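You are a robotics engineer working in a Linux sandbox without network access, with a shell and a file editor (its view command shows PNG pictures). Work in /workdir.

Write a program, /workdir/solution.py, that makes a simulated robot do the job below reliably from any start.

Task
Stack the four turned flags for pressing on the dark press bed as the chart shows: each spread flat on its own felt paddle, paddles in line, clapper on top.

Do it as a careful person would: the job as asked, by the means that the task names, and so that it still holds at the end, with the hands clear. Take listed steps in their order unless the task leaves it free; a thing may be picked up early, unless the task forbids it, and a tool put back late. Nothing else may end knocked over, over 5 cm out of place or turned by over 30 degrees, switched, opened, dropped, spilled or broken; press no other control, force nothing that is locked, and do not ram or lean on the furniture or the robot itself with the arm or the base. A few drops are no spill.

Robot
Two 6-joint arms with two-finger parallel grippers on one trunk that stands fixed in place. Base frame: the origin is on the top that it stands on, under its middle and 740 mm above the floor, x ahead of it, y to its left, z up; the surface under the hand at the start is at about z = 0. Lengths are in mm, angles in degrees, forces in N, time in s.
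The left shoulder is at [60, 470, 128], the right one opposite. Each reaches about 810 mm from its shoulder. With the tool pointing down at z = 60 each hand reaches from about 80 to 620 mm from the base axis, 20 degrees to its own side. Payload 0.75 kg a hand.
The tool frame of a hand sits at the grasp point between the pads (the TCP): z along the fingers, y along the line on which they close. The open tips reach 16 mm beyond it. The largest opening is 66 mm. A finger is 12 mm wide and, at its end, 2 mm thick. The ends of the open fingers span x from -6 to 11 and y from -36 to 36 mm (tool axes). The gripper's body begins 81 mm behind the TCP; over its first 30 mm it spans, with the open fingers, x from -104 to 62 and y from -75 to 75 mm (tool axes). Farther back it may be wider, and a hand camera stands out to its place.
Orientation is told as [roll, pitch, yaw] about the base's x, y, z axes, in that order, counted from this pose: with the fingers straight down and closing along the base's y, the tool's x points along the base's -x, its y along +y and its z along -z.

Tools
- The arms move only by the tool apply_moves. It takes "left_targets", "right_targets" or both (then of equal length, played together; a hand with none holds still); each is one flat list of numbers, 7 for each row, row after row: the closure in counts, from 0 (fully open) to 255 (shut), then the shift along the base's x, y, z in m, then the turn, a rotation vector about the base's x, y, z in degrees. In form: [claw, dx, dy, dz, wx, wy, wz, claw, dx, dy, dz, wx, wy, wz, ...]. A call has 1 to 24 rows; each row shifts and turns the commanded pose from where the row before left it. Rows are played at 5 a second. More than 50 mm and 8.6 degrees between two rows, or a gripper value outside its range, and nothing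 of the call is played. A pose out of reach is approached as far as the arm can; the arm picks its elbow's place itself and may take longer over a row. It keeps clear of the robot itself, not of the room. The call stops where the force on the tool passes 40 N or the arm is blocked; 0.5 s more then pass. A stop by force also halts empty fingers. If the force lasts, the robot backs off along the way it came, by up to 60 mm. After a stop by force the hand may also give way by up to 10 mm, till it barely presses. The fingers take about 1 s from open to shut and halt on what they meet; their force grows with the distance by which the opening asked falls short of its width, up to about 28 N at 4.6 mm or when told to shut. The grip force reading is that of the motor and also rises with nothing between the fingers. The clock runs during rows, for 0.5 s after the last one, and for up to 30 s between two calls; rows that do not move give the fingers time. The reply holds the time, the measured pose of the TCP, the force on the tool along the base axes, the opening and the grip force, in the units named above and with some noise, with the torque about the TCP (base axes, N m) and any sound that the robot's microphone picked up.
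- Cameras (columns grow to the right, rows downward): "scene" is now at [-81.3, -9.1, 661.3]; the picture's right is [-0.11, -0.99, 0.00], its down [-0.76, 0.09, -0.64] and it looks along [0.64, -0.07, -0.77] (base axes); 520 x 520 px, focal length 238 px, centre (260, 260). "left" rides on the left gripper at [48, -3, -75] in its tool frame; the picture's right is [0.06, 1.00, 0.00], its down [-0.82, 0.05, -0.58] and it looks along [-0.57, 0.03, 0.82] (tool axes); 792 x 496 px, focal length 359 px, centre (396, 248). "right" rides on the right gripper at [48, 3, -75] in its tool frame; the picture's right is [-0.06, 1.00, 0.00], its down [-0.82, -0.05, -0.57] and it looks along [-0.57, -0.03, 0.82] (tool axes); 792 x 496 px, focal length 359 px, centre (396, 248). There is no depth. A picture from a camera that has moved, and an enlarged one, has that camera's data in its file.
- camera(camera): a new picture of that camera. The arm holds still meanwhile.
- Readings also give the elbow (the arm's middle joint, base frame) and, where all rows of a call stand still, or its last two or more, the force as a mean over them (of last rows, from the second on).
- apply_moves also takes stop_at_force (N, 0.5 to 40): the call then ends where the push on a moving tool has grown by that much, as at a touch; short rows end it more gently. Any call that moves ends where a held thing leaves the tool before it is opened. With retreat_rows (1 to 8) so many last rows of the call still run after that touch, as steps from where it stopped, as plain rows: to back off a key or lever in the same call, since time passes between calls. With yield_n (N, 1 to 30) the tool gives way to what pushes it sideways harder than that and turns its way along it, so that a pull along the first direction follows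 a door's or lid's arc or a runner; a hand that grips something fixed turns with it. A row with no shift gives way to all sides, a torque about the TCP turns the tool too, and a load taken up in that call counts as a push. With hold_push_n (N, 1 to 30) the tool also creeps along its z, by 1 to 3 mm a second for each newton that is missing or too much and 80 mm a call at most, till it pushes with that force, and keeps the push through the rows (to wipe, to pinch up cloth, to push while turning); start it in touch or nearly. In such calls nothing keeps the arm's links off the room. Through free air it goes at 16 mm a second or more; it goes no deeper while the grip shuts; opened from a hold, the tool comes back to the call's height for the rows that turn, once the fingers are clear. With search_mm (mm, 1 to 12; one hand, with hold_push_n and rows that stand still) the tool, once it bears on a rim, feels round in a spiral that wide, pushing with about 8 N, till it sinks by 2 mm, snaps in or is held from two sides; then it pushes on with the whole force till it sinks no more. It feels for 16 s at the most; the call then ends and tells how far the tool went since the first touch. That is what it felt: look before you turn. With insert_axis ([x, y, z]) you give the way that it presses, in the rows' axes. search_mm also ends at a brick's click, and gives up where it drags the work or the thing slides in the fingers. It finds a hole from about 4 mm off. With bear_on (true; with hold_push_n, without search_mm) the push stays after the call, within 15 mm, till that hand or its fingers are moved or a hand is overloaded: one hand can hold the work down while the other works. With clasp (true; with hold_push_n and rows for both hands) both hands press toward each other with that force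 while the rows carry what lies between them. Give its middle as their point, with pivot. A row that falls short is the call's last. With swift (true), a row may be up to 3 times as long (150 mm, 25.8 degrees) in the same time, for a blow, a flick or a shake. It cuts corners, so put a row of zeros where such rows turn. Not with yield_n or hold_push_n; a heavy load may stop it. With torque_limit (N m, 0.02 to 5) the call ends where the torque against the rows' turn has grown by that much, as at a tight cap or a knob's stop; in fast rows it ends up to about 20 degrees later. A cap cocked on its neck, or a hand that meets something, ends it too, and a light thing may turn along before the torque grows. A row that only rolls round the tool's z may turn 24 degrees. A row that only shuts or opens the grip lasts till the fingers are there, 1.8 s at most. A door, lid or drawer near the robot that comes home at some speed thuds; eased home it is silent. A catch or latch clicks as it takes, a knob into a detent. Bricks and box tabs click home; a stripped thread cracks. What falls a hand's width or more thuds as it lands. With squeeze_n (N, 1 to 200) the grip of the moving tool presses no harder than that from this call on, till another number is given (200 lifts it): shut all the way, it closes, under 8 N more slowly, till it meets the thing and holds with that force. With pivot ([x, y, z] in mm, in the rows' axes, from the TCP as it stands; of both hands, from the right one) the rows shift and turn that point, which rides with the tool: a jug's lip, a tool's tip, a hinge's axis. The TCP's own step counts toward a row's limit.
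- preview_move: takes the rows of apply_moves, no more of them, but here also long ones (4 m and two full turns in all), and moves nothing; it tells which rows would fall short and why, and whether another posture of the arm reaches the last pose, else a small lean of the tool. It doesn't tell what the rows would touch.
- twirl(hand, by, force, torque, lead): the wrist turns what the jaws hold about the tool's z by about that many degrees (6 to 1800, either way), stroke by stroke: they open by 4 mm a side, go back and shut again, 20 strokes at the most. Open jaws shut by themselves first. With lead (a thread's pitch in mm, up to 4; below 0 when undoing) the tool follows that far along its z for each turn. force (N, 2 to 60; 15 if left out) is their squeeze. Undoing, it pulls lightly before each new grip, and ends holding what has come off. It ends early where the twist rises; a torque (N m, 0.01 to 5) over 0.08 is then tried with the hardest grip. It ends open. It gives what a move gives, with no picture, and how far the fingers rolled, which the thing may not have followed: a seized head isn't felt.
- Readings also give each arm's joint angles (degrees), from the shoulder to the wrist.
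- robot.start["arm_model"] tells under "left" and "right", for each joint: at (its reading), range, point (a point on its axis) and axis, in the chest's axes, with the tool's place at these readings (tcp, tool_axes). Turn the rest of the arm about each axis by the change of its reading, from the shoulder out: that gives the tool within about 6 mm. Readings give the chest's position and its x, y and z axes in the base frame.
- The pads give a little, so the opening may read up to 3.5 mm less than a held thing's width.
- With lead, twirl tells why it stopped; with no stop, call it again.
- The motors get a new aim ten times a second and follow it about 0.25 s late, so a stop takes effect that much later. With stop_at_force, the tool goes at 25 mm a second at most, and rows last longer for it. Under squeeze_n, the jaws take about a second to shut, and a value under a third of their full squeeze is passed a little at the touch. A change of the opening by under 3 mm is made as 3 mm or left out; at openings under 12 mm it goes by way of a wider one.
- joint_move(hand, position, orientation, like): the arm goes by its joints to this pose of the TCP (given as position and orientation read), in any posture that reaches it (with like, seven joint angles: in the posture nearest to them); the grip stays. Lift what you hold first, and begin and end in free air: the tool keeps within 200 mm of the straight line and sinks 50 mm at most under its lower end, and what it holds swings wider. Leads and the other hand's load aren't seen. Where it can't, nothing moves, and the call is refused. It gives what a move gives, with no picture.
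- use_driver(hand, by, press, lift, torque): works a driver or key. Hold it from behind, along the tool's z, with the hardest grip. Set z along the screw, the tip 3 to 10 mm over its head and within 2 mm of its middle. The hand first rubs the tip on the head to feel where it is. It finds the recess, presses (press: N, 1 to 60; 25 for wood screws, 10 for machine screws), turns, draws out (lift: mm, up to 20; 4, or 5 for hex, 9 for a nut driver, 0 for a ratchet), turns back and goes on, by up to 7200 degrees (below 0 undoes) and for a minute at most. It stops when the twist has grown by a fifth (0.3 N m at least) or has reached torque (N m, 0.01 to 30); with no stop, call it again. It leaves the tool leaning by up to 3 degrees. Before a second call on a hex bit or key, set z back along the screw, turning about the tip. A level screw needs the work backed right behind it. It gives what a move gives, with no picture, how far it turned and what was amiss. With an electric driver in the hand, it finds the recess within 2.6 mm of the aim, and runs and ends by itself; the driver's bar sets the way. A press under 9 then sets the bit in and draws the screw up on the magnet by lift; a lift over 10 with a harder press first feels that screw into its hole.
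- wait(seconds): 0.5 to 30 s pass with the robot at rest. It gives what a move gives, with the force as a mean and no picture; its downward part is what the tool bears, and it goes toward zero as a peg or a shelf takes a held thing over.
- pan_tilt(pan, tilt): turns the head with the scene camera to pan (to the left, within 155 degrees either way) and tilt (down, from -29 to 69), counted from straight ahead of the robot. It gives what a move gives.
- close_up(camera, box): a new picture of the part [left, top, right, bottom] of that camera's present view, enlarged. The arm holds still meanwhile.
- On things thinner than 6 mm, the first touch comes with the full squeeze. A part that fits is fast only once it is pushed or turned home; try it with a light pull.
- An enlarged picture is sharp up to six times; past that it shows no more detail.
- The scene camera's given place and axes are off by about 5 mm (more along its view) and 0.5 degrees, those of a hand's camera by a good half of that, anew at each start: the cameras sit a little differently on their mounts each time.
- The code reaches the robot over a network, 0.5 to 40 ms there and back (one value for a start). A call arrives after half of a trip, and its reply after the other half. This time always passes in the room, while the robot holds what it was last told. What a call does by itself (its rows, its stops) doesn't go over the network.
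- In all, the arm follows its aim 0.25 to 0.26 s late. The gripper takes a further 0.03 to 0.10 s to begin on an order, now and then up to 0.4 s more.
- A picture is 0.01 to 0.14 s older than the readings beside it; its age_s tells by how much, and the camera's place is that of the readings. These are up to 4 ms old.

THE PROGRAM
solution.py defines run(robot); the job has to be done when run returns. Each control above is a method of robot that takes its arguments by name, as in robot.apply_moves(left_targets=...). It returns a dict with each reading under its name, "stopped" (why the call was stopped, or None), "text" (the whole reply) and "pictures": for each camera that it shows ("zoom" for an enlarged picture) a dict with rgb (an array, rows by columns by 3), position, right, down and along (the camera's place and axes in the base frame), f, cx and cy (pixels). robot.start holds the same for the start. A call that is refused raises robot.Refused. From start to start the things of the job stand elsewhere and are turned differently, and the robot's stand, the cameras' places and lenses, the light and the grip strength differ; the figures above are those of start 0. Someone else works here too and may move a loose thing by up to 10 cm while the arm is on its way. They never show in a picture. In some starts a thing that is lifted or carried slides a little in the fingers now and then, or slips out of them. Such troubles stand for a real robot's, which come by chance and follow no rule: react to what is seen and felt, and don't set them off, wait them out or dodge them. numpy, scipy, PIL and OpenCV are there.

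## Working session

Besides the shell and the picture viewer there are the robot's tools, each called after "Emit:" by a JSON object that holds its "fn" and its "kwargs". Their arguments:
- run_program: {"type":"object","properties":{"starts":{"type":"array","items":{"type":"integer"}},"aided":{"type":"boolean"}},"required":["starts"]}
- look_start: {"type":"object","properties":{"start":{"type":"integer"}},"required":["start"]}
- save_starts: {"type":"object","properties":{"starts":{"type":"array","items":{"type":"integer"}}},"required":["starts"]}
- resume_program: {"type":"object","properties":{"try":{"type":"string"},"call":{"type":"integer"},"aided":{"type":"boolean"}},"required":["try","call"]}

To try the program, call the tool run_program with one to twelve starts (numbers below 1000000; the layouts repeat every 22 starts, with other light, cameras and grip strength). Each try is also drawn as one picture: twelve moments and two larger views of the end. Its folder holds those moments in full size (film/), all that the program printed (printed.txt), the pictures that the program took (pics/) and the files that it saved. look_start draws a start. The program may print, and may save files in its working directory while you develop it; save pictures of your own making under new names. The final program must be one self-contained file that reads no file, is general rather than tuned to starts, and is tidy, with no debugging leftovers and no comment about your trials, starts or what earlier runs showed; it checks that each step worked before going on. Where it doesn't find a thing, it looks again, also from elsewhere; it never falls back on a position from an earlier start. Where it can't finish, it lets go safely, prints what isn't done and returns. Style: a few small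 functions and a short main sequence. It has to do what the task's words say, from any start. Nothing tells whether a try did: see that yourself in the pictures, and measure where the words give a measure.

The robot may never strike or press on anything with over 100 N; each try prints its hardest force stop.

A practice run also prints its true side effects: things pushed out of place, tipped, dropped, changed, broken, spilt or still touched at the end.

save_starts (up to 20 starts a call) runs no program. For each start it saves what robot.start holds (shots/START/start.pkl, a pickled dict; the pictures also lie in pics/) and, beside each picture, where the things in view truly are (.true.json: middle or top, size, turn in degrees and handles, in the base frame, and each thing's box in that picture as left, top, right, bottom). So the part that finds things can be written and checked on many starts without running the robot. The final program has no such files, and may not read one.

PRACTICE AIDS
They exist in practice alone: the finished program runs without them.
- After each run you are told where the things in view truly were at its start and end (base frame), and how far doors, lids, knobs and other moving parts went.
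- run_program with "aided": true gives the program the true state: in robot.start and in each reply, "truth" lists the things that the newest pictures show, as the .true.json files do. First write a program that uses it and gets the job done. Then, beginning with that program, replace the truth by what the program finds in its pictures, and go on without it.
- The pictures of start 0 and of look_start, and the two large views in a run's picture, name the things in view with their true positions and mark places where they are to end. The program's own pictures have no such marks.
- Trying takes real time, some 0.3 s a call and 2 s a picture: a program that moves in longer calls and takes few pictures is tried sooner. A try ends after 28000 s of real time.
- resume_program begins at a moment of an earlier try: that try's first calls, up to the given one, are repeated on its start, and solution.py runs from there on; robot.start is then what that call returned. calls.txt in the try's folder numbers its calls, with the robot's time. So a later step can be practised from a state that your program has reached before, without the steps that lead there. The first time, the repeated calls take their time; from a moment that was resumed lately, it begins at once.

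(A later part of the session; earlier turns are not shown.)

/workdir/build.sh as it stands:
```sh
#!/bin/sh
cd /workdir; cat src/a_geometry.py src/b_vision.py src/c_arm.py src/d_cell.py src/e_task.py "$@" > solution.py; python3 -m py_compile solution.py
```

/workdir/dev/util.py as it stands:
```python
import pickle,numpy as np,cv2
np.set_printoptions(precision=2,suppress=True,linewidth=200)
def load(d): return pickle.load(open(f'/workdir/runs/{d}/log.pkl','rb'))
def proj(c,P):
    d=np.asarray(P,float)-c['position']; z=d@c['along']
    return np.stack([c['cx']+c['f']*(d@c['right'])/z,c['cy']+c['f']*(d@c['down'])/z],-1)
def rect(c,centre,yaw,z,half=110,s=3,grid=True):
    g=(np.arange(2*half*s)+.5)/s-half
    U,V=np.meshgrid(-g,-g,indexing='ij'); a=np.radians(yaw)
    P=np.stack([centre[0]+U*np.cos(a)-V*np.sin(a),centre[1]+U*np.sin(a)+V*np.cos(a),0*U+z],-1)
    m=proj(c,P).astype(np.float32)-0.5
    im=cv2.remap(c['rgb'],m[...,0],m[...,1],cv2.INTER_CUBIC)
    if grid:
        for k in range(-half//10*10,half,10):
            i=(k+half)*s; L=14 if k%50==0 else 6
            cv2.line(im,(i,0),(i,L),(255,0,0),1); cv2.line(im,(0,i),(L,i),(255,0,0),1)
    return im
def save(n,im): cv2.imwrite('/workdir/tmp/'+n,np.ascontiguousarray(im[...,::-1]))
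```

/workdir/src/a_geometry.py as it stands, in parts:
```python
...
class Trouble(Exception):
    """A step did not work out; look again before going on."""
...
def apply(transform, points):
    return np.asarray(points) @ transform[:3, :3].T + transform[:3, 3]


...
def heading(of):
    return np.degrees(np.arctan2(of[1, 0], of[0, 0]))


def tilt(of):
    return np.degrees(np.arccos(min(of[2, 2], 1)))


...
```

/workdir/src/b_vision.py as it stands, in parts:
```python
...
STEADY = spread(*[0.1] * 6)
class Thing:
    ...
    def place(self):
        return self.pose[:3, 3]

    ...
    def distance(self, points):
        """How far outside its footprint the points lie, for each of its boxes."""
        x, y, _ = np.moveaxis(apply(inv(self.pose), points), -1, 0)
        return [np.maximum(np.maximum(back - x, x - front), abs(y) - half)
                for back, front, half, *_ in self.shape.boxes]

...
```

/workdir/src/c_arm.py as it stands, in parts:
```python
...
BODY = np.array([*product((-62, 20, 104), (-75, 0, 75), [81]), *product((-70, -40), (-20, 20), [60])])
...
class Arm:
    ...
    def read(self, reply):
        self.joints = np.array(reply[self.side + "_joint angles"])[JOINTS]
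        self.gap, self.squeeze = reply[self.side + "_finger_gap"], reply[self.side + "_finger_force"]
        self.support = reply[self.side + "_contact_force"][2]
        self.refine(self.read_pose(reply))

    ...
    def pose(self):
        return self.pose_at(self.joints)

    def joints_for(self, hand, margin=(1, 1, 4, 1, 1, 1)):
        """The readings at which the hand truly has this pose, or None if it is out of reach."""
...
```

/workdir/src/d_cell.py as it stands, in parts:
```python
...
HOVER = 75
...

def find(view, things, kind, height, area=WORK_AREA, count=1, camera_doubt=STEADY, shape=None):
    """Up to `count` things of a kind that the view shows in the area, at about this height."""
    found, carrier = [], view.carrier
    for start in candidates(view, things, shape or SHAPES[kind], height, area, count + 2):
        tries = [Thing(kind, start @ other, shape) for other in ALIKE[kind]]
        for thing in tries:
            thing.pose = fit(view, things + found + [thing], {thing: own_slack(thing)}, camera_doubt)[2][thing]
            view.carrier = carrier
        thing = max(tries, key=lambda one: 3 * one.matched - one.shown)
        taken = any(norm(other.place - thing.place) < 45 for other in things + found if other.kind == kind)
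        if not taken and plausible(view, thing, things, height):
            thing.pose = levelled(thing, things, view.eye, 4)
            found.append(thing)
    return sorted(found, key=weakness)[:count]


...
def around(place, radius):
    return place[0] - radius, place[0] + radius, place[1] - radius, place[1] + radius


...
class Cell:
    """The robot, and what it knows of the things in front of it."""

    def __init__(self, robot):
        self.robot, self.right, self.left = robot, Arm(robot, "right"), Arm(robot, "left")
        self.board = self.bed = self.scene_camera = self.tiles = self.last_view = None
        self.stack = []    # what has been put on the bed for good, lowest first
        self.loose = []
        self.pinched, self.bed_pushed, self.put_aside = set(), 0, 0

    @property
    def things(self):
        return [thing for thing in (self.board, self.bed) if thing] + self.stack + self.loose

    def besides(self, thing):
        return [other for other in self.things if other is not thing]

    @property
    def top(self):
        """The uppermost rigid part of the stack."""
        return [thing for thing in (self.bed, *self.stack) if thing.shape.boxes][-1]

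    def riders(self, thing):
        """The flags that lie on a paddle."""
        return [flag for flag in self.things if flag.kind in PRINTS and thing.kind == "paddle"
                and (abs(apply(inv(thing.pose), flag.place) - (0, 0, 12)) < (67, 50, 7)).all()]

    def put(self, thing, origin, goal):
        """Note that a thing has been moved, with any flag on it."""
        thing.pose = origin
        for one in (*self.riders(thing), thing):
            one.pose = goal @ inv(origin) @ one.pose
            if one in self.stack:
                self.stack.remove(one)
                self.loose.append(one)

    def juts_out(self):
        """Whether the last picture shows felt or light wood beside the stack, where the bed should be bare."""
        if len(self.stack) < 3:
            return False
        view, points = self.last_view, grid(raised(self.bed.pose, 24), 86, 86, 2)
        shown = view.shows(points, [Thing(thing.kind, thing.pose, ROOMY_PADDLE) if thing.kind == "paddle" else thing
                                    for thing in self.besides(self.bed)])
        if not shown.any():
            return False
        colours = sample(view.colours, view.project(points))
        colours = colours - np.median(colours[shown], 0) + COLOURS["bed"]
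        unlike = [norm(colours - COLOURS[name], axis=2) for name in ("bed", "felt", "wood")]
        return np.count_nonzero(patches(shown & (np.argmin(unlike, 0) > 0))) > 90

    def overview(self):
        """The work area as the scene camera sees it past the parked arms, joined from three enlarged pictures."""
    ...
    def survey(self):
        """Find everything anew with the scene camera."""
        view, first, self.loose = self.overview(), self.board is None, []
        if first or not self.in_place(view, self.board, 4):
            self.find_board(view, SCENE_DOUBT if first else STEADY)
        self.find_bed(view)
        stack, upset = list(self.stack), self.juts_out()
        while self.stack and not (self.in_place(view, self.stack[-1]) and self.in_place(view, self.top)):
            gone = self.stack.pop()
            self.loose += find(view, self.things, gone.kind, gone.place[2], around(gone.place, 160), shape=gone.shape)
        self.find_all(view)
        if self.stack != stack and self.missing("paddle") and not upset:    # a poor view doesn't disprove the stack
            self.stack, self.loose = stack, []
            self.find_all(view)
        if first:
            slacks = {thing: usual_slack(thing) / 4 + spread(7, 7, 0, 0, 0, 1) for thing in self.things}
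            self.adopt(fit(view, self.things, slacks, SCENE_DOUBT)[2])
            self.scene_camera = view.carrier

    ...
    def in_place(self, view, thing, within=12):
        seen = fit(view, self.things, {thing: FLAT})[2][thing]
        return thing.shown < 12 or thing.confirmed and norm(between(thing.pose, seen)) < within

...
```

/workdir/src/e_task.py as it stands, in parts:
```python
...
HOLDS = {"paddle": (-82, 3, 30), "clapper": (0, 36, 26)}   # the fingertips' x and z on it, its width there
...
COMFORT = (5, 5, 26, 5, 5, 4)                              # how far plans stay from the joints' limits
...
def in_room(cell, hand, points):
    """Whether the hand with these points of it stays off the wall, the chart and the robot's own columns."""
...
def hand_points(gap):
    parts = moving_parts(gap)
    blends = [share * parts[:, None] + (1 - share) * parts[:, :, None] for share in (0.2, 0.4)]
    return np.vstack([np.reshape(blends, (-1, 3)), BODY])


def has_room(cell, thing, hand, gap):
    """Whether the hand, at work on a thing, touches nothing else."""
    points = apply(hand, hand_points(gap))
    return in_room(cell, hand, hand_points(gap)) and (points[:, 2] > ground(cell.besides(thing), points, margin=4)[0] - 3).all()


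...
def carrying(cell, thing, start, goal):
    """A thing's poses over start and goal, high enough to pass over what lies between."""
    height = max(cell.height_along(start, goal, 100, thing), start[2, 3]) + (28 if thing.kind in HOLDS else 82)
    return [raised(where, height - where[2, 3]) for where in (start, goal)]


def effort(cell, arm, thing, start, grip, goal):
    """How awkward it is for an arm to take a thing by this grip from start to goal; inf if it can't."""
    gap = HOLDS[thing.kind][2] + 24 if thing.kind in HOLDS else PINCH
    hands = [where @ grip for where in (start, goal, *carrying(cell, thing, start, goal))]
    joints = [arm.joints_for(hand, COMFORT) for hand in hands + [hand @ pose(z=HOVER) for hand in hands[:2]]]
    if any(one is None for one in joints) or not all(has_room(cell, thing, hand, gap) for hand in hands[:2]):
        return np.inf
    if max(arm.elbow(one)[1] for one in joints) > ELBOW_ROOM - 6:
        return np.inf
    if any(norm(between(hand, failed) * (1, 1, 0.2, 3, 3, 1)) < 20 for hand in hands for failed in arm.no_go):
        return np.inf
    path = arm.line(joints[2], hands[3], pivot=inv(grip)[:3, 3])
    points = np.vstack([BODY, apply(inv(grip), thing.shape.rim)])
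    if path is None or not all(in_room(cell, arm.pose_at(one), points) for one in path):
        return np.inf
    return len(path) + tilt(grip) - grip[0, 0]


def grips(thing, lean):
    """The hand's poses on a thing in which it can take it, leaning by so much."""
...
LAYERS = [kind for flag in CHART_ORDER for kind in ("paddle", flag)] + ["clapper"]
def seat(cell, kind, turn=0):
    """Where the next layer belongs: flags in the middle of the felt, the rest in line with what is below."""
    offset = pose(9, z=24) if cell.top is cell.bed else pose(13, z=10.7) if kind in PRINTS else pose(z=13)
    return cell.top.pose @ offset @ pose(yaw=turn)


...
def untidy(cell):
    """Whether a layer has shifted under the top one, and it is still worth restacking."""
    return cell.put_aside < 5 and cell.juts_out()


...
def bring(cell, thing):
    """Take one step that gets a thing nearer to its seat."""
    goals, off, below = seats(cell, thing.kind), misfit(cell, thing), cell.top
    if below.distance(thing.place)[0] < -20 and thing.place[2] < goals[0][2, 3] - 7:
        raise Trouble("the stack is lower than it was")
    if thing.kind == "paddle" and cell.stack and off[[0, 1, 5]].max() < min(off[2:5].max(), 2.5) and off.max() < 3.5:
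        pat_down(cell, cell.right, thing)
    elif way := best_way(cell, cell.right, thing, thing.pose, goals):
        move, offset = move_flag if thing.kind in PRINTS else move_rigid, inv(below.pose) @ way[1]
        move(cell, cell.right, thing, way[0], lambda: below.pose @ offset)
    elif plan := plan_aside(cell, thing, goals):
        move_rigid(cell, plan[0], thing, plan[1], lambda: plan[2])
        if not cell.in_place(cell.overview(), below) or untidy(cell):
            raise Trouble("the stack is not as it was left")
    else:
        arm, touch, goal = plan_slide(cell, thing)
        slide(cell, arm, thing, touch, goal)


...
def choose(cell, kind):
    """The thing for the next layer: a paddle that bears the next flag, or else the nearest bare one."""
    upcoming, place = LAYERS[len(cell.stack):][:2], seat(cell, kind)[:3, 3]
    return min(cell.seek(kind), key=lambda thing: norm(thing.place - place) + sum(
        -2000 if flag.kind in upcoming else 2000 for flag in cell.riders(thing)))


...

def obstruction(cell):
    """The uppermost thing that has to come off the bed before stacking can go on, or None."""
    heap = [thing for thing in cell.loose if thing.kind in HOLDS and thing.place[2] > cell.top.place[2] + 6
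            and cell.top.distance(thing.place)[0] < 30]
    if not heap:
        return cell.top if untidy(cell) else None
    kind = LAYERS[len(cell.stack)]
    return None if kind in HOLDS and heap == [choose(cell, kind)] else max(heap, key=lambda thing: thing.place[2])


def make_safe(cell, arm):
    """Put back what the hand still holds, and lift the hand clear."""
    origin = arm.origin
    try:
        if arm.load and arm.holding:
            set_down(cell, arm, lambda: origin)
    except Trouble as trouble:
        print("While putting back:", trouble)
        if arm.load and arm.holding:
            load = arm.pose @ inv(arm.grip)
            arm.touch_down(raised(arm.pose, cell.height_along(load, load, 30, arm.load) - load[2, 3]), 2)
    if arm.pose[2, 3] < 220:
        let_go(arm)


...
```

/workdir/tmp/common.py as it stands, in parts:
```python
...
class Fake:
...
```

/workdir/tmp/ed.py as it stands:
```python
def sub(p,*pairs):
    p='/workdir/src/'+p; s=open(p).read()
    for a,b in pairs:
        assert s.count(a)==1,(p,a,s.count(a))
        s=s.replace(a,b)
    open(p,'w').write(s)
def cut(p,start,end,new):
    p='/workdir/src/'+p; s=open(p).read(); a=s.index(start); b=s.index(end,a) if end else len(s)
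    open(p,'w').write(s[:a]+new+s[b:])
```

Emit:
{"fn": "resume_program", "kwargs": {"try": "035_start19", "call": 222, "aided": true}}

```text
start 19: the program ran to its end; ended at 605 s after 122 calls; force stops 0; side effects: press plate is still touched; press plate is still touched; picture: runs/048_start19/film.png
truly, at the start (base frame, mm): felt paddle middle [279.0, 7.0, 19.0], turned -90.0 degrees; felt paddle middle [179.0, 137.0, 19.0], turned -94.0 degrees; felt paddle middle [279.0, 267.0, 19.0], turned -90.0 degrees; felt paddle middle [237.0, 490.0, 19.0], turned -159.0 degrees; turned deer flag middle [394.0, -455.0, 1.0], its own corners [[420.0, -493.0, 1.0], [420.0, -417.0, 1.0], [320.0, -455.0, 1.0], [320.0, -455.0, 1.0]], 100% lying open; turned holly flag middle [267.0, -346.0, 1.0], its own corners [[291.0, -385.0, 1.0], [294.0, -310.0, 1.0], [193.0, -343.0, 0.0], [193.0, -343.0, 0.0]], 100% lying open; turned star flag middle [395.0, -344.0, 1.0], its own corners [[422.0, -382.0, 1.0], [420.0, -306.0, 1.0], [322.0, -344.0, 0.0], [322.0, -344.0, 0.0]], 100% lying open; turned forest flag middle [259.0, -471.0, 1.0], its own corners [[272.0, -515.0, 1.0], [295.0, -443.0, 1.0], [189.0, -450.0, 0.0], [189.0, -450.0, 0.0]], 100% lying open; wooden clapper middle [444.0, 72.0, 40.0], turned 0.0 degrees; dark press bed middle [339.0, -229.0, 24.0], turned -150.0 degrees; blue project board middle [339.0, 102.0, 6.0], turned -90.0 degrees; pressing chart middle [619.0, 136.0, 133.0], turned -90.0 degrees
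truly, at the end (base frame, mm): felt paddle middle [327.0, -204.0, 43.0], turned -57.0 degrees; felt paddle middle [330.0, -200.0, 58.0], turned -57.0 degrees; felt paddle middle [318.0, -215.0, 71.0], turned -56.0 degrees; felt paddle middle [237.0, 490.0, 19.0], turned -159.0 degrees; turned holly flag middle [379.0, -170.0, 67.0], its own corners [[422.0, -186.0, 67.0], [379.0, -124.0, 67.0], [320.0, -212.0, 63.0], [320.0, -212.0, 63.0]], 100% lying open; turned star flag middle [395.0, -344.0, 1.0], its own corners [[422.0, -382.0, 1.0], [420.0, -306.0, 1.0], [322.0, -344.0, 0.0], [322.0, -344.0, 0.0]], 100% lying open; turned forest flag middle [259.0, -471.0, 1.0], its own corners [[272.0, -515.0, 1.0], [295.0, -443.0, 1.0], [189.0, -450.0, 0.0], [189.0, -450.0, 0.0]], 100% lying open; wooden clapper middle [445.0, 73.0, 40.0], turned 0.0 degrees; dark press bed middle [328.0, -204.0, 24.0], turned -146.0 degrees; blue project board middle [340.0, 103.0, 6.0], turned -90.0 degrees
[[321.0, -211.0, 43.0, -57.0], [320.0, -213.0, 56.0, -57.0], [319.0, -215.0, 70.0, -56.0]]
0 [273.6, -252.7, 76.8] [-0.2, 0.0, 10.9] [-3.0, -2.0, 14.0, 1.0]
15 [273.1, -252.3, 75.3] [-1.5, -0.4, 7.9] [-6.0, -4.0, 15.0, 1.0]
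30 [273.8, -252.9, 76.0] [0.6, 0.4, 2.5] [-8.0, -10.0, 16.0, 1.0]
45 [273.5, -252.3, 75.3] [0.9, 0.4, 3.8] [-11.0, -13.0, 14.0, 1.0]
none
```

```bash
cd /workdir && grep "survey\|xx\|slide" runs/043_start6/dev.txt | cut -c1-290 | head -9; cat > tmp/th.py <<'EOF'
exec(open('/workdir/tmp/common.py').read())
L=load('038_start6'); c=Cell(Fake(L)); c.survey()
c.bed.pose=pose(335,-247,12,-22); c.stack=[Thing('paddle',pose(344,-251,36,-22)),Thing('deer',pose(356,-255,47,-22)),Thing('paddle',pose(344,-251,49,-22))]
P=Thing('paddle',pose(519,-256,10,45,pitch=6.7)); c.loose=[P,Thing('clapper',pose(444,13,12,89))]
arm=c.right; goal=seat(c,'paddle')
for lean in (0,12,24,35):
  for g in grips(P,lean):
    hands=[w@g for w in (P.pose,goal,*carrying(c,P,P.pose,goal))]
    J=[arm.joints_for(h,COMFORT) for h in hands+[h@pose(z=HOVER) for h in hands[:2]]]
    pts=np.vstack([BODY,apply(inv(g),P.shape.rim)])
    print(lean,round(heading(g)),[j is not None for j in J],[has_room(c,P,h,54) for h in hands[:2]],in_room(c,hands[0],hand_points(54)),in_room(c,hands[2],pts),effort(c,arm,P,P.pose,g,goal))
print(apply(inv(c.board.pose),P.rim).max(0),apply(inv(c.board.pose),P.rim).min(0))
EOF
python3 tmp/th.py
```

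```text
7 t308 survey stack 0 boa(341 44 -0|-1 t0.0) bed(335 -247 12|-22 t0.0) hol(325 -259 60|-46 t0.0) pad(317 -256 36|-35 t0.0) pad(279 2 12|-0 t0.0) pad(519 -256 10|45 t6.7) cla(444 13 12|89 t0.0) sta(539 -243 21|40 t0.0) for(252 -515 -0|-18 t0.1)
188 t484   xx add_layer the paddle doesn't come to sit on the stack
193 t488 survey stack 0 boa(341 44 -0|-1 t0.0) bed(335 -247 12|-22 t0.0) pad(281 0 12|-0 t0.0) pad(522 -258 11|45 t6.3) pad(351 -259 36|-23 t0.0) cla(447 13 12|90 t0.0) hol(371 -270 47|78 t0.0) sta(542 -245 22|39 t0.0) for(255 -518 -0|-18 t0.1)
228 t556 survey stack 0 boa(341 44 -0|-1 t0.0) bed(335 -247 12|-22 t0.0) pad(241 177 12|89 t0.0) pad(281 0 12|-0 t0.0) pad(346 -259 36|-18 t0.0) pad(523 -258 11|45 t6.3) cla(447 13 12|90 t0.0) dee(353 -259 47|-25 t0.0) hol(243 192 23|81 t0.0) sta(543 -244 22|39 t0.0) for(255 -518 -0|-18 t0
260 t621   xx add_layer no hand can get at the paddle
265 t627 survey stack 4 boa(341 44 -0|-1 t0.0) bed(335 -248 12|-22 t0.0) pad(346 -260 36|-19 t0.0) dee(353 -259 47|-25 t0.0) pad(346 -261 49|-19 t0.0) hol(361 -263 60|-30 t0.0) pad(281 0 12|-0 t0.0) pad(522 -258 11|45 t6.3) cla(447 13 12|90 t0.0) sta(542 -244 22|39 t0.0) for(255 -518 -0|-1
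265 t627   xx add_layer no hand can get at the paddle
268 t627 survey stack 4 boa(341 44 -0|-1 t0.0) bed(335 -248 12|-22 t0.0) pad(346 -260 36|-19 t0.0) dee(353 -259 47|-25 t0.0) pad(346 -261 49|-19 t0.0) hol(361 -263 60|-30 t0.0) pad(281 0 12|-0 t0.0) pad(522 -258 11|45 t6.3) cla(447 12 12|90 t0.0) sta(542 -244 22|39 t0.0) for(255 -518 -0|-1
268 t627   xx add_layer no hand can get at the paddle
0 0 [True, True, True, True, True, True] [np.True_, np.True_] True False inf
0 180 [True, True, True, True, True, True] [np.True_, np.True_] True False inf
12 0 [True, True, True, True, True, True] [np.True_, np.True_] True False inf
12 0 [True, True, True, True, True, True] [np.True_, np.True_] True False inf
12 180 [True, True, True, True, True, True] [np.True_, np.True_] True False inf
12 180 [True, True, True, True, True, True] [np.True_, np.True_] True False inf
24 0 [True, True, True, True, True, True] [np.False_, np.True_] False False inf
24 0 [True, True, True, True, True, True] [np.True_, np.True_] True False inf
24 180 [True, True, True, True, True, True] [np.True_, np.True_] True False inf
24 180 [True, True, True, True, True, True] [np.True_, np.True_] True False inf
35 0 [True, True, False, True, False, True] [np.False_, np.True_] False False inf
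35 0 [True, True, True, True, True, True] [np.False_, np.True_] True False inf
35 180 [True, True, True, True, True, True] [np.False_, np.True_] True False inf
35 180 [True, True, False, True, False, True] [np.True_, np.True_] True False inf
[ 257.8 -221.    22.1] [ 101.6 -378.3    2.3]
```

```bash
cd /workdir && python3 - <<'EOF'
import json,glob,numpy as np
out=[]
for s in list(range(20)):
    f=glob.glob(f'shots/{s}/pics/*scene*.true.json') or glob.glob(f'shots/{s}/*scene*.true.json')
    T=json.load(open(f[0])); T=T if isinstance(T,list) else T.get('things',T)
    b=[t for t in T if 'board' in t['name']][0]; c=[t for t in T if 'chart' in t['name']][0]
    a=np.radians(b['yaw']+90); R=np.array([[np.cos(a),np.sin(a)],[-np.sin(a),np.cos(a)]])
    out.append((*(R@(np.array(c['centre'][:2])-b['centre'][:2])).round(),c['yaw']-b['yaw']))
print(c); print([tuple(int(v) for v in o) for o in out])
EOF
```

```text
Traceback (most recent call last):
  File "<stdin>", line 6, in <module>
IndexError: list index out of range
```

```bash
cd /workdir && python3 - <<'EOF'
import json,glob,numpy as np
out=[]
for s in list(range(20)):
    f=glob.glob(f'shots/{s}/pics/*scene*.true.json') or glob.glob(f'shots/{s}/*scene*.true.json')
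    T=json.load(open(f[0])); T=T if isinstance(T,list) else T.get('things',T)
    try: b=[t for t in T if 'board' in t['name']][0]; c=[t for t in T if 'chart' in t['name']][0]
    except IndexError: continue
    a=np.radians(b['yaw']+90); R=np.array([[np.cos(a),np.sin(a)],[-np.sin(a),np.cos(a)]])
    out.append((*(R@(np.array(c['centre'][:2])-b['centre'][:2])).round(),c['yaw']-b['yaw']))
print(c); print([tuple(int(v) for v in o) for o in out])
EOF
```

```text
{'name': 'pressing chart', 'centre': [619.0, 136.0, 133.0], 'size': [420.0, 193.0, 265.0], 'yaw': -90.0, 'tilt': 0, 'foot_top_z': [0.0, 265.0], 'box': [160, 49, 320, 175]}
[(274, -7, 0), (284, 17, 0), (278, 2, 1), (287, -7, -1), (280, -11, 1), (279, -11, -1), (284, 35, -2), (275, 0, 0), (280, 34, 0)]
```

```bash
cd /workdir && cat > tmp/p.py <<'EOF'
exec(open('tmp/ed.py').read())
sub('d_cell.py',
('camera_doubt=STEADY, shape=None):\n    """Up to `count` things of a kind that the view shows in the area, at about this height."""',
 'camera_doubt=STEADY, shape=None, apart=45):\n    """Up to `count` things of a kind that the view shows in the area at about this height, apart from known ones."""'),
('norm(other.place - thing.place) < 45 for','norm(other.place - thing.place) < apart for'),
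('''        view, first, self.loose = self.overview(), self.board is None, []
''','''        view, first = self.overview(), self.board is None
        self.loose = [thing for thing in self.heap if self.in_place(view, thing)]
'''),
('''        stack, upset = list(self.stack), self.juts_out()
''','''        stack, heap, upset = list(self.stack), list(self.loose), self.juts_out()
'''),
('''            self.loose += find(view, self.things, gone.kind, gone.place[2], around(gone.place, 160), shape=gone.shape)
''','''            self.loose += find(view, self.things, gone.kind, gone.place[2], around(gone.place, 160), shape=gone.shape, apart=20)
'''),
('self.stack, self.loose = stack, []','self.stack, self.loose = stack, heap'),
('''    def riders(self, thing):''','''    @property
    def heap(self):
        """The rigid things that lie loose on the stack."""
        return [thing for thing in self.loose if thing.shape.boxes and thing.place[2] > self.top.place[2] + 6
                and self.top.distance(thing.place)[0] < 30]

    def riders(self, thing):'''))
sub('e_task.py',
('''    points = np.vstack([BODY, apply(inv(grip), thing.shape.rim)])
''','''    rim = apply(inv(grip), thing.shape.rim)
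    points = np.vstack([BODY, rim]) if in_room(cell, hands[2], rim) else BODY
'''),
('''    if below.distance(thing.place)[0] < -20 and thing.place[2] < goals[0][2, 3] - 7:
        raise Trouble("the stack is lower than it was")
''','''    rise = thing.place[2] - goals[0][2, 3]
    if below.distance(thing.place)[0] < -20 and (rise < -7 or rise > 9 and tilt(thing.pose) < 2):
        raise Trouble("the stack is not as high as it seemed")
'''))
cut('e_task.py','def obstruction(','def make_safe(','''def obstruction(cell):
    """The uppermost thing that has to come off the bed before stacking can go on, or None."""
    if not cell.heap:
        return cell.top if untidy(cell) else None
    kind, thing = LAYERS[len(cell.stack)], max(cell.heap, key=lambda one: one.place[2])
    is_next = kind in HOLDS and cell.heap == [choose(cell, kind)] and thing.place[2] < seat(cell, kind)[2, 3] + 9
    return None if is_next else thing


''')
EOF
python3 tmp/p.py; ./build.sh dev/hook.py dev/e18.py; tail -3 runs/046_start6/calls.txt;  sed -n 212,222p runs/046_start6/calls.txt
```

```text
258 328.8 s apply_moves
259 328.8 s camera
260 330.0 s apply_moves
212 281.6 s apply_moves
213 281.6 s camera
214 282.5 s apply_moves
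215 283.6 s apply_moves
216 286.7 s apply_moves
217 286.7 s camera
218 288.2 s apply_moves
219 291.1 s apply_moves
220 291.1 s camera
221 292.0 s apply_moves
222 294.9 s apply_moves
```

Emit:
{"fn": "resume_program", "kwargs": {"try": "038_start6", "call": 232, "aided": true}}

```text
start 6: the program ran to its end; ended at 737 s after 248 calls; force stops 2, the hardest at 55 N; side effects: none; picture: runs/049_start6/film.png
truly, at the start (base frame, mm): felt paddle middle [276.0, -53.0, 19.0], turned -90.0 degrees; felt paddle middle [277.0, 77.0, 19.0], turned -90.0 degrees; felt paddle middle [251.0, 212.0, 19.0], turned -99.0 degrees; felt paddle middle [283.0, 382.0, 19.0], turned -10.0 degrees; turned deer flag middle [394.0, -505.0, 1.0], its own corners [[420.0, -543.0, 1.0], [420.0, -467.0, 1.0], [320.0, -505.0, 1.0], [320.0, -505.0, 1.0]], 100% lying open; turned holly flag middle [267.0, -396.0, 1.0], its own corners [[291.0, -435.0, 1.0], [294.0, -360.0, 1.0], [194.0, -393.0, 0.0], [194.0, -393.0, 0.0]], 100% lying open; turned star flag middle [395.0, -394.0, 1.0], its own corners [[422.0, -432.0, 1.0], [421.0, -356.0, 1.0], [322.0, -394.0, 0.0], [322.0, -394.0, 0.0]], 100% lying open; turned forest flag middle [259.0, -521.0, 1.0], its own corners [[272.0, -564.0, 1.0], [296.0, -493.0, 1.0], [189.0, -499.0, 0.0], [189.0, -499.0, 0.0]], 100% lying open; wooden clapper middle [441.0, 12.0, 40.0], turned 0.0 degrees; dark press bed middle [321.0, -282.0, 24.0], turned 159.0 degrees; blue project board middle [337.0, 42.0, 6.0], turned -90.0 degrees; pressing chart middle [624.0, 35.0, 133.0], turned -91.0 degrees
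truly, at the end (base frame, mm): felt paddle middle [325.0, -245.0, 43.0], turned -112.0 degrees; felt paddle middle [328.0, -243.0, 56.0], turned -110.0 degrees; felt paddle middle [326.0, -246.0, 69.0], turned -110.0 degrees; felt paddle middle [258.0, -1.0, 19.0], turned -90.0 degrees; turned star flag middle [372.0, -257.0, 79.0], its own corners [[392.0, -254.0, 75.0], [401.0, -230.0, 75.0], [303.0, -256.0, 75.0], [303.0, -256.0, 75.0]], 95% lying open; turned forest flag middle [259.0, -521.0, 1.0], its own corners [[272.0, -564.0, 1.0], [296.0, -493.0, 1.0], [189.0, -499.0, 0.0], [189.0, -499.0, 0.0]], 100% lying open; wooden clapper middle [441.0, 12.0, 40.0], turned 0.0 degrees; dark press bed middle [332.0, -248.0, 24.0], turned 158.0 degrees
Looking again: the right arm was stopped: stopped in row 1 (right hand): the force on the tool passed its limit at 55 N (the readings are from after the stop); the commanded pose is now the measured one
Looking again: the right arm was stopped: stopped in row 1 (right hand): the force on the tool passed its limit at 55 N (the readings are from after the stop); the commanded pose is now the measured one
Looking again: the fingers didn't get hold of the star
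Looking again: the fingers didn't get hold of the star
Looking again: the fingers didn't get hold of the star
Looking again: the fingers didn't get hold of the star
Looking again: the star is not where it was
Not stacked: star, paddle, forest, clapper
```

```bash
cd /workdir && grep -v "step\|    move\|grip change\|seated" runs/049_start6/dev.txt | awk '$1<=175' | cut -c1-175 | grep -v "look r.*paddle\|xx move_\|xx add_" | head -90
```

```text
7 t308 survey stack 3 boa(341 44 -0|-1 t0.0) bed(335 -247 12|-22 t0.0) pad(344 -251 36|-22 t0.0) dee(356 -254 47|-28 t0.0) pad(344 -250 49|-22 t0.0) pad(302 -247 62|-35 t0.0) 
7 t308 clear_away paddle
7 t308 move_rigid right paddle (302 -247 62|-35 t0.0) grip (-88 0 19|0 t12.0) to (240 182 12|90 t0.0)
15 t341   hold gap 29.2
37 t365     press (242 99 30|90 t13.0) gap 29.2 F [-2.9, -8.1, 7.3]
46 t374 survey stack 2 boa(341 44 -0|-1 t0.0) bed(334 -247 12|-22 t0.0) pad(344 -251 36|-22 t0.0) dee(356 -254 47|-28 t0.0) pad(244 181 12|89 t0.0) pad(282 0 12|-0 t0.0) pad(5
46 t374 move_rigid right paddle (244 181 12|89 t0.0) grip (-88 0 19|0 t12.0) to (344 -251 49|-22 t0.0)
53 t404   hold gap 29.2
69 t420     press (261 -218 67|-21 t12.2) gap 29.2 F [-1.8, -2.1, 4.1]
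73 t424 DONE paddle 3
73 t424 inspect holly
75 t425   look r [ 2.9 -0.3  1.3 -0.   0.2  0.1] 569/612 holly 56/66 (357 -251 60|-30 t0.0) err[1 1 -1|0] T 1.0
75 t425   RES holly [[38, -41, 13], [50, 33, 13], [-53, 13, 13]] 1.0 56/66
75 t425   length holly 98
75 t425   length holly 98
75 t425   length holly 98
75 t425   length holly 98
75 t425   length holly 98
75 t425 DONE holly 4
75 t425 move_rigid right paddle (524 -259 11|45 t6.2) grip (-82 0 19|0 t0.0) to (347 -250 62|-21 t0.0)
82 t434   hold gap 29.2
96 t447     press (268 -219 78|-21 t0.3) gap 29.2 F [-0.5, -0.5, 2.7]
100 t450 DONE paddle 5
100 t450 inspect star
102 t452   look r [ 0.2  0.3  0.5 -0.   0.1 -0.1] 465/503 star 44/66 (363 -259 77|-27 t5.5) err[-1 0 1|-2] T 1.0
102 t452   RES star [[51, -41, 13], [56, 30, 18], [-42, 4, 13]] 1.0 44/66
102 t452 move_flag right star (366 -261 77|-31 t0.1) grip (10 0 16|90 t0.0) to (360 -254 73|-21 t0.0)
104 t456   look r [ 1.  -1.   0.8 -0.1 -0.1  0. ] 484/546 star 52/66 (368 -263 77|-25 t0.0) err[5 -4 1|1] T 1.0
104 t456   RES star [[51, -41, 13], [56, 30, 18], [-42, 4, 13]] 1.0 52/66
106 t458   look r [ 0.1 -0.6 -0.1 -0.2 -0.2 -0. ] 447/495 star 58/60 (369 -262 77|-24 t0.0) err[5 -3 1|1] T 1.0
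106 t458   RES star [[51, -41, 13], [56, 30, 18], [-42, 4, 13]] 1.0 58/60
116 t467     press (379 -266 90|66 t0.3) gap 29.9 F [0.2, -0.9, 8.1]
117 t468 !! stopped in row 1 (right hand): the force on the tool passed its limit at 55 N (the readings are from after the stop); the commanded pose is now the measured one No
117 t468   xx press the right arm was stopped: stopped in row 1 (right hand): the force on the tool passed its limit at 55 N (the readings are from after the stop); the comman
124 t475 survey stack 5 boa(341 44 -0|-1 t0.0) bed(335 -248 12|-22 t0.0) pad(341 -249 36|-21 t0.0) dee(356 -254 47|-28 t0.0) pad(345 -248 49|-21 t0.0) hol(357 -251 60|-30 t0.0
124 t475 move_flag right star (379 -267 73|79 t0.0) grip (10 0 16|90 t0.0) to (359 -252 73|-21 t0.0)
127 t493   look r [ 1.7 -1.   0.5  0.5  0.1  0.1] 466/499 star 43/66 (376 -264 73|86 t0.0) err[10 -6 -2|115] T 1.0
127 t493   RES star [[54, -42, 13], [57, 31, 17], [-39, 8, 13]] 1.0 43/66
127 t493 move_flag right star (371 -261 73|-24 t0.0) grip (10 0 16|90 t0.0) to (358 -252 73|-21 t0.0)
129 t499   look r [-1.7 -3.7 -0.3 -0.3 -0.1  0.1] 516/575 star 54/66 (373 -261 73|-24 t0.0) err[7 -3 -2|4] T 1.0
129 t499   RES star [[54, -42, 13], [57, 31, 17], [-39, 8, 13]] 1.0 54/66
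131 t501   look r [-0.6 -0.7 -0.2 -0.1 -0.2  0. ] 429/476 star 55/59 (373 -260 73|-24 t0.0) err[7 -2 -2|4] T 1.0
131 t501   RES star [[54, -42, 13], [57, 31, 17], [-39, 8, 13]] 1.0 55/59
140 t509     press (383 -265 89|66 t0.1) gap 29.5 F [1.0, 0.7, 7.4]
141 t510 !! stopped in row 1 (right hand): the force on the tool passed its limit at 55 N (the readings are from after the stop); the commanded pose is now the measured one No
141 t510   xx press the right arm was stopped: stopped in row 1 (right hand): the force on the tool passed its limit at 55 N (the readings are from after the stop); the comman
148 t516 survey stack 5 boa(341 44 -0|-1 t0.0) bed(335 -248 12|-22 t0.0) pad(341 -249 36|-21 t0.0) dee(356 -254 47|-28 t0.0) pad(345 -248 49|-21 t0.0) hol(357 -251 60|-30 t0.0
150 t532   look r [ 1.  -1.   3.9  0.1  0.2  0.2] 567/674
150 t532 move_flag right star (388 -292 73|-3 t0.1) grip (10 0 16|90 t0.0) to (359 -252 73|-20 t0.0)
152 t538   look r [-1.7 -2.4 -2.6 -0.1 -0.  -0. ] 725/770 star 45/66 (382 -298 73|-1 t0.0) err[16 -54 -1|-10] T 0.96
152 t538   RES star [[45, 16, 13], [48, 39, 13], [-36, -17, 13]] 0.96 45/66
154 t540   look r [-0.5 -1.6  0.3 -0.1 -0.1  0.1] 577/618 star 44/59 (378 -298 73|-2 t0.0) err[12 -54 -1|-10] T 0.96
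154 t540   RES star [[45, 16, 13], [48, 39, 13], [-36, -17, 13]] 0.96 44/59
162 t549     press (389 -298 90|88 t0.2) gap 30.2 F [0.4, 0.1, 5.6]
163 t552     press (387 -298 89|88 t0.2) gap 0.0 F [0.1, 0.9, 9.2]
163 t552   xx take_hold the fingers didn't get hold of the star
170 t560 survey stack 5 boa(341 44 -0|-1 t0.0) bed(336 -248 12|-22 t0.0) pad(341 -249 36|-21 t0.0) dee(356 -254 47|-28 t0.0) pad(345 -248 49|-21 t0.0) hol(357 -251 60|-30 t0.0
172 t577   look r [ 1.3 -1.4  3.3 -0.2  0.   0.2] 541/623
172 t577 move_flag right star (392 -292 73|-0 t0.0) grip (10 0 16|90 t0.0) to (359 -252 73|-21 t0.0)
174 t583   look r [-2.  -1.9 -2.9  0.  -0.1  0. ] 740/784 star 46/65 (383 -297 73|-6 t0.0) err[17 -53 -1|-15] T 0.96
174 t583   RES star [[46, 15, 13], [47, 40, 13], [-36, -17, 13]] 0.96 46/65
```

```bash
cd /workdir && cat > tmp/p.py <<'EOF'
exec(open('tmp/ed.py').read())
cut('d_cell.py','    def put(','    def juts_out(','''    def put(self, thing, origin, goal):
        """Note that a thing has been moved, with any flag on it."""
        thing.pose = origin
        riders = self.riders(thing)
        for flag in riders:
            on_felt = inv(origin) @ flag.pose
            flag.pose = goal @ pose(*on_felt[:2, 3], 10.7, heading(on_felt))
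        thing.pose = goal
        self.loose += [one for one in self.stack if one in (thing, *riders)]
        self.stack = [one for one in self.stack if one not in self.loose]

''')
EOF
python3 tmp/p.py; ./build.sh dev/hook.py
```

```text
(no output)
```

Emit:
{"fn": "run_program", "kwargs": {"starts": [44,45,46,48,49,51], "aided": true}}

```text
start 44: the program ran to its end; ended at 419 s after 338 calls; force stops 0; side effects: none; picture: runs/050_start44/film.png
truly, at the start (base frame, mm): felt paddle middle [277.0, -47.0, 19.0], turned -91.0 degrees; felt paddle middle [278.0, 83.0, 19.0], turned -91.0 degrees; felt paddle middle [280.0, 213.0, 19.0], turned -91.0 degrees; felt paddle middle [266.0, 360.0, 19.0], turned -91.0 degrees; turned deer flag middle [394.0, -505.0, 1.0], its own corners [[420.0, -543.0, 1.0], [420.0, -467.0, 1.0], [320.0, -505.0, 1.0], [320.0, -505.0, 1.0]], 100% lying open; turned holly flag middle [267.0, -396.0, 1.0], its own corners [[291.0, -435.0, 1.0], [295.0, -360.0, 1.0], [194.0, -393.0, 0.0], [194.0, -393.0, 0.0]], 100% lying open; turned star flag middle [395.0, -394.0, 1.0], its own corners [[422.0, -432.0, 1.0], [421.0, -356.0, 1.0], [322.0, -394.0, 0.0], [322.0, -394.0, 0.0]], 100% lying open; turned forest flag middle [259.0, -521.0, 1.0], its own corners [[272.0, -564.0, 1.0], [296.0, -493.0, 1.0], [189.0, -499.0, 0.0], [189.0, -499.0, 0.0]], 100% lying open; wooden clapper middle [429.0, -49.0, 40.0], turned -172.0 degrees; dark press bed middle [319.0, -324.0, 22.0], turned 22.0 degrees; blue project board middle [338.0, 47.0, 6.0], turned -91.0 degrees; pressing chart middle [624.0, 16.0, 133.0], turned -92.0 degrees
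truly, at the end (base frame, mm): felt paddle middle [306.0, -291.0, 42.0], turned -76.0 degrees; felt paddle middle [306.0, -292.0, 55.0], turned -76.0 degrees; felt paddle middle [305.0, -292.0, 68.0], turned -76.0 degrees; felt paddle middle [304.0, -291.0, 81.0], turned -75.0 degrees; wooden clapper middle [320.0, -286.0, 116.0], turned 105.0 degrees; dark press bed middle [313.0, -288.0, 23.0], turned 15.0 degrees
The stack is complete.

start 45: the program ran to its end; ended at 742 s after 569 calls; force stops 0; side effects: none; picture: runs/050_start45/film.png
truly, at the start (base frame, mm): felt paddle middle [231.0, -19.0, 19.0], turned 116.0 degrees; felt paddle middle [291.0, 142.0, 19.0], turned -90.0 degrees; felt paddle middle [291.0, 272.0, 19.0], turned -90.0 degrees; felt paddle middle [265.0, 456.0, 19.0], turned -76.0 degrees; turned deer flag middle [394.0, -455.0, 1.0], its own corners [[420.0, -493.0, 1.0], [420.0, -417.0, 1.0], [320.0, -455.0, 1.0], [320.0, -455.0, 1.0]], 100% lying open; turned holly flag middle [267.0, -346.0, 1.0], its own corners [[291.0, -385.0, 1.0], [294.0, -310.0, 1.0], [193.0, -343.0, 0.0], [193.0, -343.0, 0.0]], 100% lying open; turned star flag middle [395.0, -344.0, 1.0], its own corners [[422.0, -382.0, 1.0], [421.0, -306.0, 1.0], [322.0, -344.0, 0.0], [322.0, -344.0, 0.0]], 100% lying open; turned forest flag middle [259.0, -471.0, 1.0], its own corners [[272.0, -514.0, 1.0], [296.0, -443.0, 1.0], [189.0, -449.0, 0.0], [189.0, -449.0, 0.0]], 100% lying open; wooden clapper middle [456.0, 77.0, 40.0], turned 0.0 degrees; dark press bed middle [344.0, -260.0, 23.0], turned 159.0 degrees; blue project board middle [351.0, 107.0, 6.0], turned -90.0 degrees; pressing chart middle [625.0, 100.0, 133.0],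 turned -90.0 degrees
truly, at the end (base frame, mm): felt paddle middle [340.0, -220.0, 42.0], turned -104.0 degrees; felt paddle middle [339.0, -215.0, 55.0], turned -101.0 degrees; felt paddle middle [339.0, -216.0, 68.0], turned -101.0 degrees; felt paddle middle [336.0, -215.0, 82.0], turned -100.0 degrees; wooden clapper middle [352.0, -219.0, 117.0], turned -102.0 degrees; dark press bed middle [349.0, -224.0, 23.0], turned 166.0 degrees
Looking again: the deer is not where it was
Looking again: the deer is not where it was
Looking again: the right arm was stopped: stopped in row 5 (right hand): the held thing left the tool; the commanded pose is now the measured one
Looking again: the left arm was stopped: stopped in row 6 (left hand): the held thing left the tool; the commanded pose is now the measured one
The stack is complete.

start 46: the program ran to its end; ended at 667 s after 363 calls; force stops 0; side effects: none; picture: runs/050_start46/film.png
truly, at the start (base frame, mm): felt paddle middle [210.0, -53.0, 19.0], turned 84.0 degrees; felt paddle middle [281.0, 72.0, 19.0], turned -91.0 degrees; felt paddle middle [258.0, 206.0, 19.0], turned -77.0 degrees; felt paddle middle [218.0, 374.0, 19.0], turned -81.0 degrees; turned deer flag middle [394.0, -505.0, 1.0], its own corners [[420.0, -543.0, 1.0], [420.0, -467.0, 1.0], [320.0, -505.0, 1.0], [320.0, -505.0, 1.0]], 100% lying open; turned holly flag middle [267.0, -396.0, 1.0], its own corners [[291.0, -435.0, 1.0], [294.0, -360.0, 1.0], [194.0, -393.0, 0.0], [194.0, -393.0, 0.0]], 100% lying open; turned star flag middle [395.0, -394.0, 1.0], its own corners [[422.0, -432.0, 1.0], [421.0, -356.0, 1.0], [322.0, -394.0, 0.0], [322.0, -394.0, 0.0]], 100% lying open; turned forest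 flag middle [259.0, -521.0, 1.0], its own corners [[272.0, -564.0, 1.0], [296.0, -493.0, 1.0], [189.0, -499.0, 0.0], [189.0, -499.0, 0.0]], 100% lying open; wooden clapper middle [445.0, 4.0, 40.0], turned -1.0 degrees; dark press bed middle [326.0, -260.0, 24.0], turned 49.0 degrees
truly, at the end (base frame, mm): felt paddle middle [325.0, -255.0, 43.0], turned -131.0 degrees; felt paddle middle [327.0, -256.0, 56.0], turned -131.0 degrees; felt paddle middle [325.0, -254.0, 69.0], turned -131.0 degrees; felt paddle middle [218.0, 374.0, 19.0], turned -81.0 degrees; turned star flag middle [353.0, -285.0, 81.0], its own corners [[346.0, -323.0, 75.0], [375.0, -263.0, 75.0], [349.0, -269.0, 75.0], [349.0, -269.0, 75.0]], 76% lying open; turned forest flag middle [259.0, -521.0, 1.0], its own corners [[272.0, -564.0, 1.0], [296.0, -493.0, 1.0], [189.0, -499.0, 0.0], [189.0, -499.0, 0.0]], 100% lying open; wooden clapper middle [445.0, 4.0, 40.0], turned -1.0 degrees; dark press bed middle [326.0, -260.0, 24.0], turned 49.0 degrees
Looking again: the star is not where it was
Looking again: the star is not where it was
Looking again: no star is to be seen
Looking again: no star is to be seen
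Looking again: no star is to be seen
Looking again: no star is to be seen
Looking again: no star is to be seen
Looking again: no star is to be seen
Not stacked: star, paddle, forest, clapper

start 48: the program ran to its end; ended at 409 s after 322 calls; force stops 0; side effects: none; picture: runs/050_start48/film.png
truly, at the start (base frame, mm): felt paddle middle [221.0, -75.0, 19.0], turned 87.0 degrees; felt paddle middle [291.0, 72.0, 19.0], turned -90.0 degrees; felt paddle middle [291.0, 202.0, 19.0], turned -90.0 degrees; felt paddle middle [291.0, 427.0, 17.0], turned -69.0 degrees; turned deer flag middle [394.0, -505.0, 1.0], its own corners [[420.0, -543.0, 1.0], [420.0, -467.0, 1.0], [320.0, -505.0, 1.0], [320.0, -505.0, 1.0]], 100% lying open; turned holly flag middle [267.0, -396.0, 1.0], its own corners [[291.0, -435.0, 1.0], [294.0, -360.0, 1.0], [193.0, -393.0, 0.0], [193.0, -393.0, 0.0]], 100% lying open; turned star flag middle [395.0, -394.0, 1.0], its own corners [[422.0, -432.0, 1.0], [420.0, -356.0, 1.0], [322.0, -394.0, 0.0], [322.0, -394.0, 0.0]], 100% lying open; turned forest flag middle [259.0, -521.0, 1.0], its own corners [[272.0, -565.0, 1.0], [295.0, -493.0, 1.0], [189.0, -500.0, 0.0], [189.0, -500.0, 0.0]], 100% lying open; wooden clapper middle [398.0, -98.0, 40.0], turned 16.0 degrees; dark press bed middle [393.0, -294.0, 24.0], turned 107.0 degrees
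truly, at the end (base frame, mm): felt paddle middle [381.0, -268.0, 43.0], turned -74.0 degrees; felt paddle middle [381.0, -267.0, 56.0], turned -72.0 degrees; felt paddle middle [380.0, -266.0, 69.0], turned -72.0 degrees; felt paddle middle [379.0, -268.0, 82.0], turned -72.0 degrees; wooden clapper middle [393.0, -262.0, 117.0], turned -72.0 degrees; dark press bed middle [387.0, -266.0, 24.0], turned 107.0 degrees
Looking again: the fingers didn't get hold of the paddle
The stack is complete.

start 49: the program ran to its end; ended at 516 s after 327 calls; force stops 0; side effects: none; picture: runs/050_start49/film.png
truly, at the start (base frame, mm): felt paddle middle [283.0, -87.0, 19.0], turned -111.0 degrees; felt paddle middle [286.0, 65.0, 19.0], turned -90.0 degrees; felt paddle middle [287.0, 195.0, 19.0], turned -90.0 degrees; felt paddle middle [287.0, 325.0, 19.0], turned -90.0 degrees; turned deer flag middle [394.0, -505.0, 1.0], its own corners [[420.0, -543.0, 1.0], [420.0, -467.0, 1.0], [320.0, -505.0, 1.0], [320.0, -505.0, 1.0]], 100% lying open; turned holly flag middle [267.0, -396.0, 1.0], its own corners [[291.0, -435.0, 1.0], [294.0, -360.0, 1.0], [193.0, -393.0, 0.0], [193.0, -393.0, 0.0]], 100% lying open; turned star flag middle [395.0, -394.0, 1.0], its own corners [[422.0, -432.0, 1.0], [420.0, -356.0, 1.0], [322.0, -394.0, 0.0], [322.0, -394.0, 0.0]], 100% lying open; turned forest flag middle [259.0, -521.0, 1.0], its own corners [[272.0, -565.0, 1.0], [295.0, -493.0, 1.0], [189.0, -500.0, 0.0], [189.0, -500.0, 0.0]], 100% lying open; wooden clapper middle [451.0, 56.0, 40.0], turned -101.0 degrees; dark press bed middle [311.0, -313.0, 23.0], turned -87.0 degrees; blue project board middle [346.0, 29.0, 6.0], turned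 -90.0 degrees; pressing chart middle [625.0, 50.0, 133.0], turned -90.0 degrees
truly, at the end (base frame, mm): felt paddle middle [315.0, -402.0, 43.0], turned -72.0 degrees; felt paddle middle [365.0, -483.0, 39.0], turned -70.0 degrees; felt paddle middle [356.0, -489.0, 69.0], turned -60.0 degrees; felt paddle middle [287.0, 325.0, 19.0], turned -90.0 degrees; turned holly flag middle [259.0, -392.0, 1.0], its own corners [[284.0, -431.0, 1.0], [287.0, -355.0, 1.0], [186.0, -390.0, 0.0], [186.0, -390.0, 0.0]], 100% lying open; turned forest flag middle [330.0, -594.0, 1.0], its own corners [[350.0, -635.0, 1.0], [360.0, -561.0, 1.0], [258.0, -584.0, 0.0], [258.0, -584.0, 0.0]], 100% lying open; wooden clapper middle [451.0, 56.0, 40.0], turned -101.0 degrees; dark press bed middle [374.0, -477.0, 17.0], turned -147.0 degrees
Looking again: the right arm was stopped: stopped in row 7 (right hand): the held thing left the tool; the commanded pose is now the measured one
Looking again: the paddle is not where it was
Looking again: the paddle is not where it was
Looking again: the right hand's picture doesn't show things where they were
While putting back: the right hand's picture doesn't show things where they were
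Looking again: the right arm was stopped: stopped in row 4 (right hand): the held thing left the tool; the commanded pose is now the measured one
Looking again: the right hand's picture doesn't show things where they were
While putting back: the right hand's picture doesn't show things where they were
Looking again: the press bed is not to be seen
Looking again: the press bed is not to be seen
Looking again: the press bed is not to be seen
Not stacked: paddle, holly, paddle, star, paddle, forest, clapper

start 51: the program ran to its end; ended at 458 s after 375 calls; force stops 0; side effects: none; picture: runs/050_start51/film.png
truly, at the start (base frame, mm): felt paddle middle [232.0, -32.0, 19.0], turned 89.0 degrees; felt paddle middle [277.0, 102.0, 19.0], turned -89.0 degrees; felt paddle middle [206.0, 231.0, 19.0], turned 95.0 degrees; felt paddle middle [266.0, 418.0, 19.0], turned 96.0 degrees; turned deer flag middle [394.0, -505.0, 1.0], its own corners [[420.0, -543.0, 1.0], [420.0, -467.0, 1.0], [320.0, -505.0, 1.0], [320.0, -505.0, 1.0]], 100% lying open; turned holly flag middle [267.0, -396.0, 1.0], its own corners [[291.0, -435.0, 1.0], [294.0, -360.0, 1.0], [194.0, -393.0, 0.0], [194.0, -393.0, 0.0]], 100% lying open; turned star flag middle [395.0, -394.0, 1.0], its own corners [[422.0, -432.0, 1.0], [421.0, -356.0, 1.0], [322.0, -394.0, 0.0], [322.0, -394.0, 0.0]], 100% lying open; turned forest flag middle [259.0, -521.0, 1.0], its own corners [[272.0, -564.0, 1.0], [296.0, -493.0, 1.0], [189.0, -499.0, 0.0], [189.0, -499.0, 0.0]], 100% lying open; wooden clapper middle [440.0, 118.0, 40.0], turned 22.0 degrees; dark press bed middle [378.0, -262.0, 24.0], turned -162.0 degrees; blue project board middle [337.0, 68.0, 6.0], turned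 -89.0 degrees; pressing chart middle [625.0, 36.0, 133.0], turned -92.0 degrees
truly, at the end (base frame, mm): felt paddle middle [371.0, -264.0, 43.0], turned -72.0 degrees; felt paddle middle [371.0, -263.0, 56.0], turned -71.0 degrees; felt paddle middle [371.0, -264.0, 69.0], turned -72.0 degrees; felt paddle middle [370.0, -264.0, 82.0], turned -72.0 degrees; wooden clapper middle [385.0, -257.0, 117.0], turned -72.0 degrees; dark press bed middle [378.0, -262.0, 24.0], turned -162.0 degrees
Looking again: no hand can get at the paddle
The stack is complete.
```

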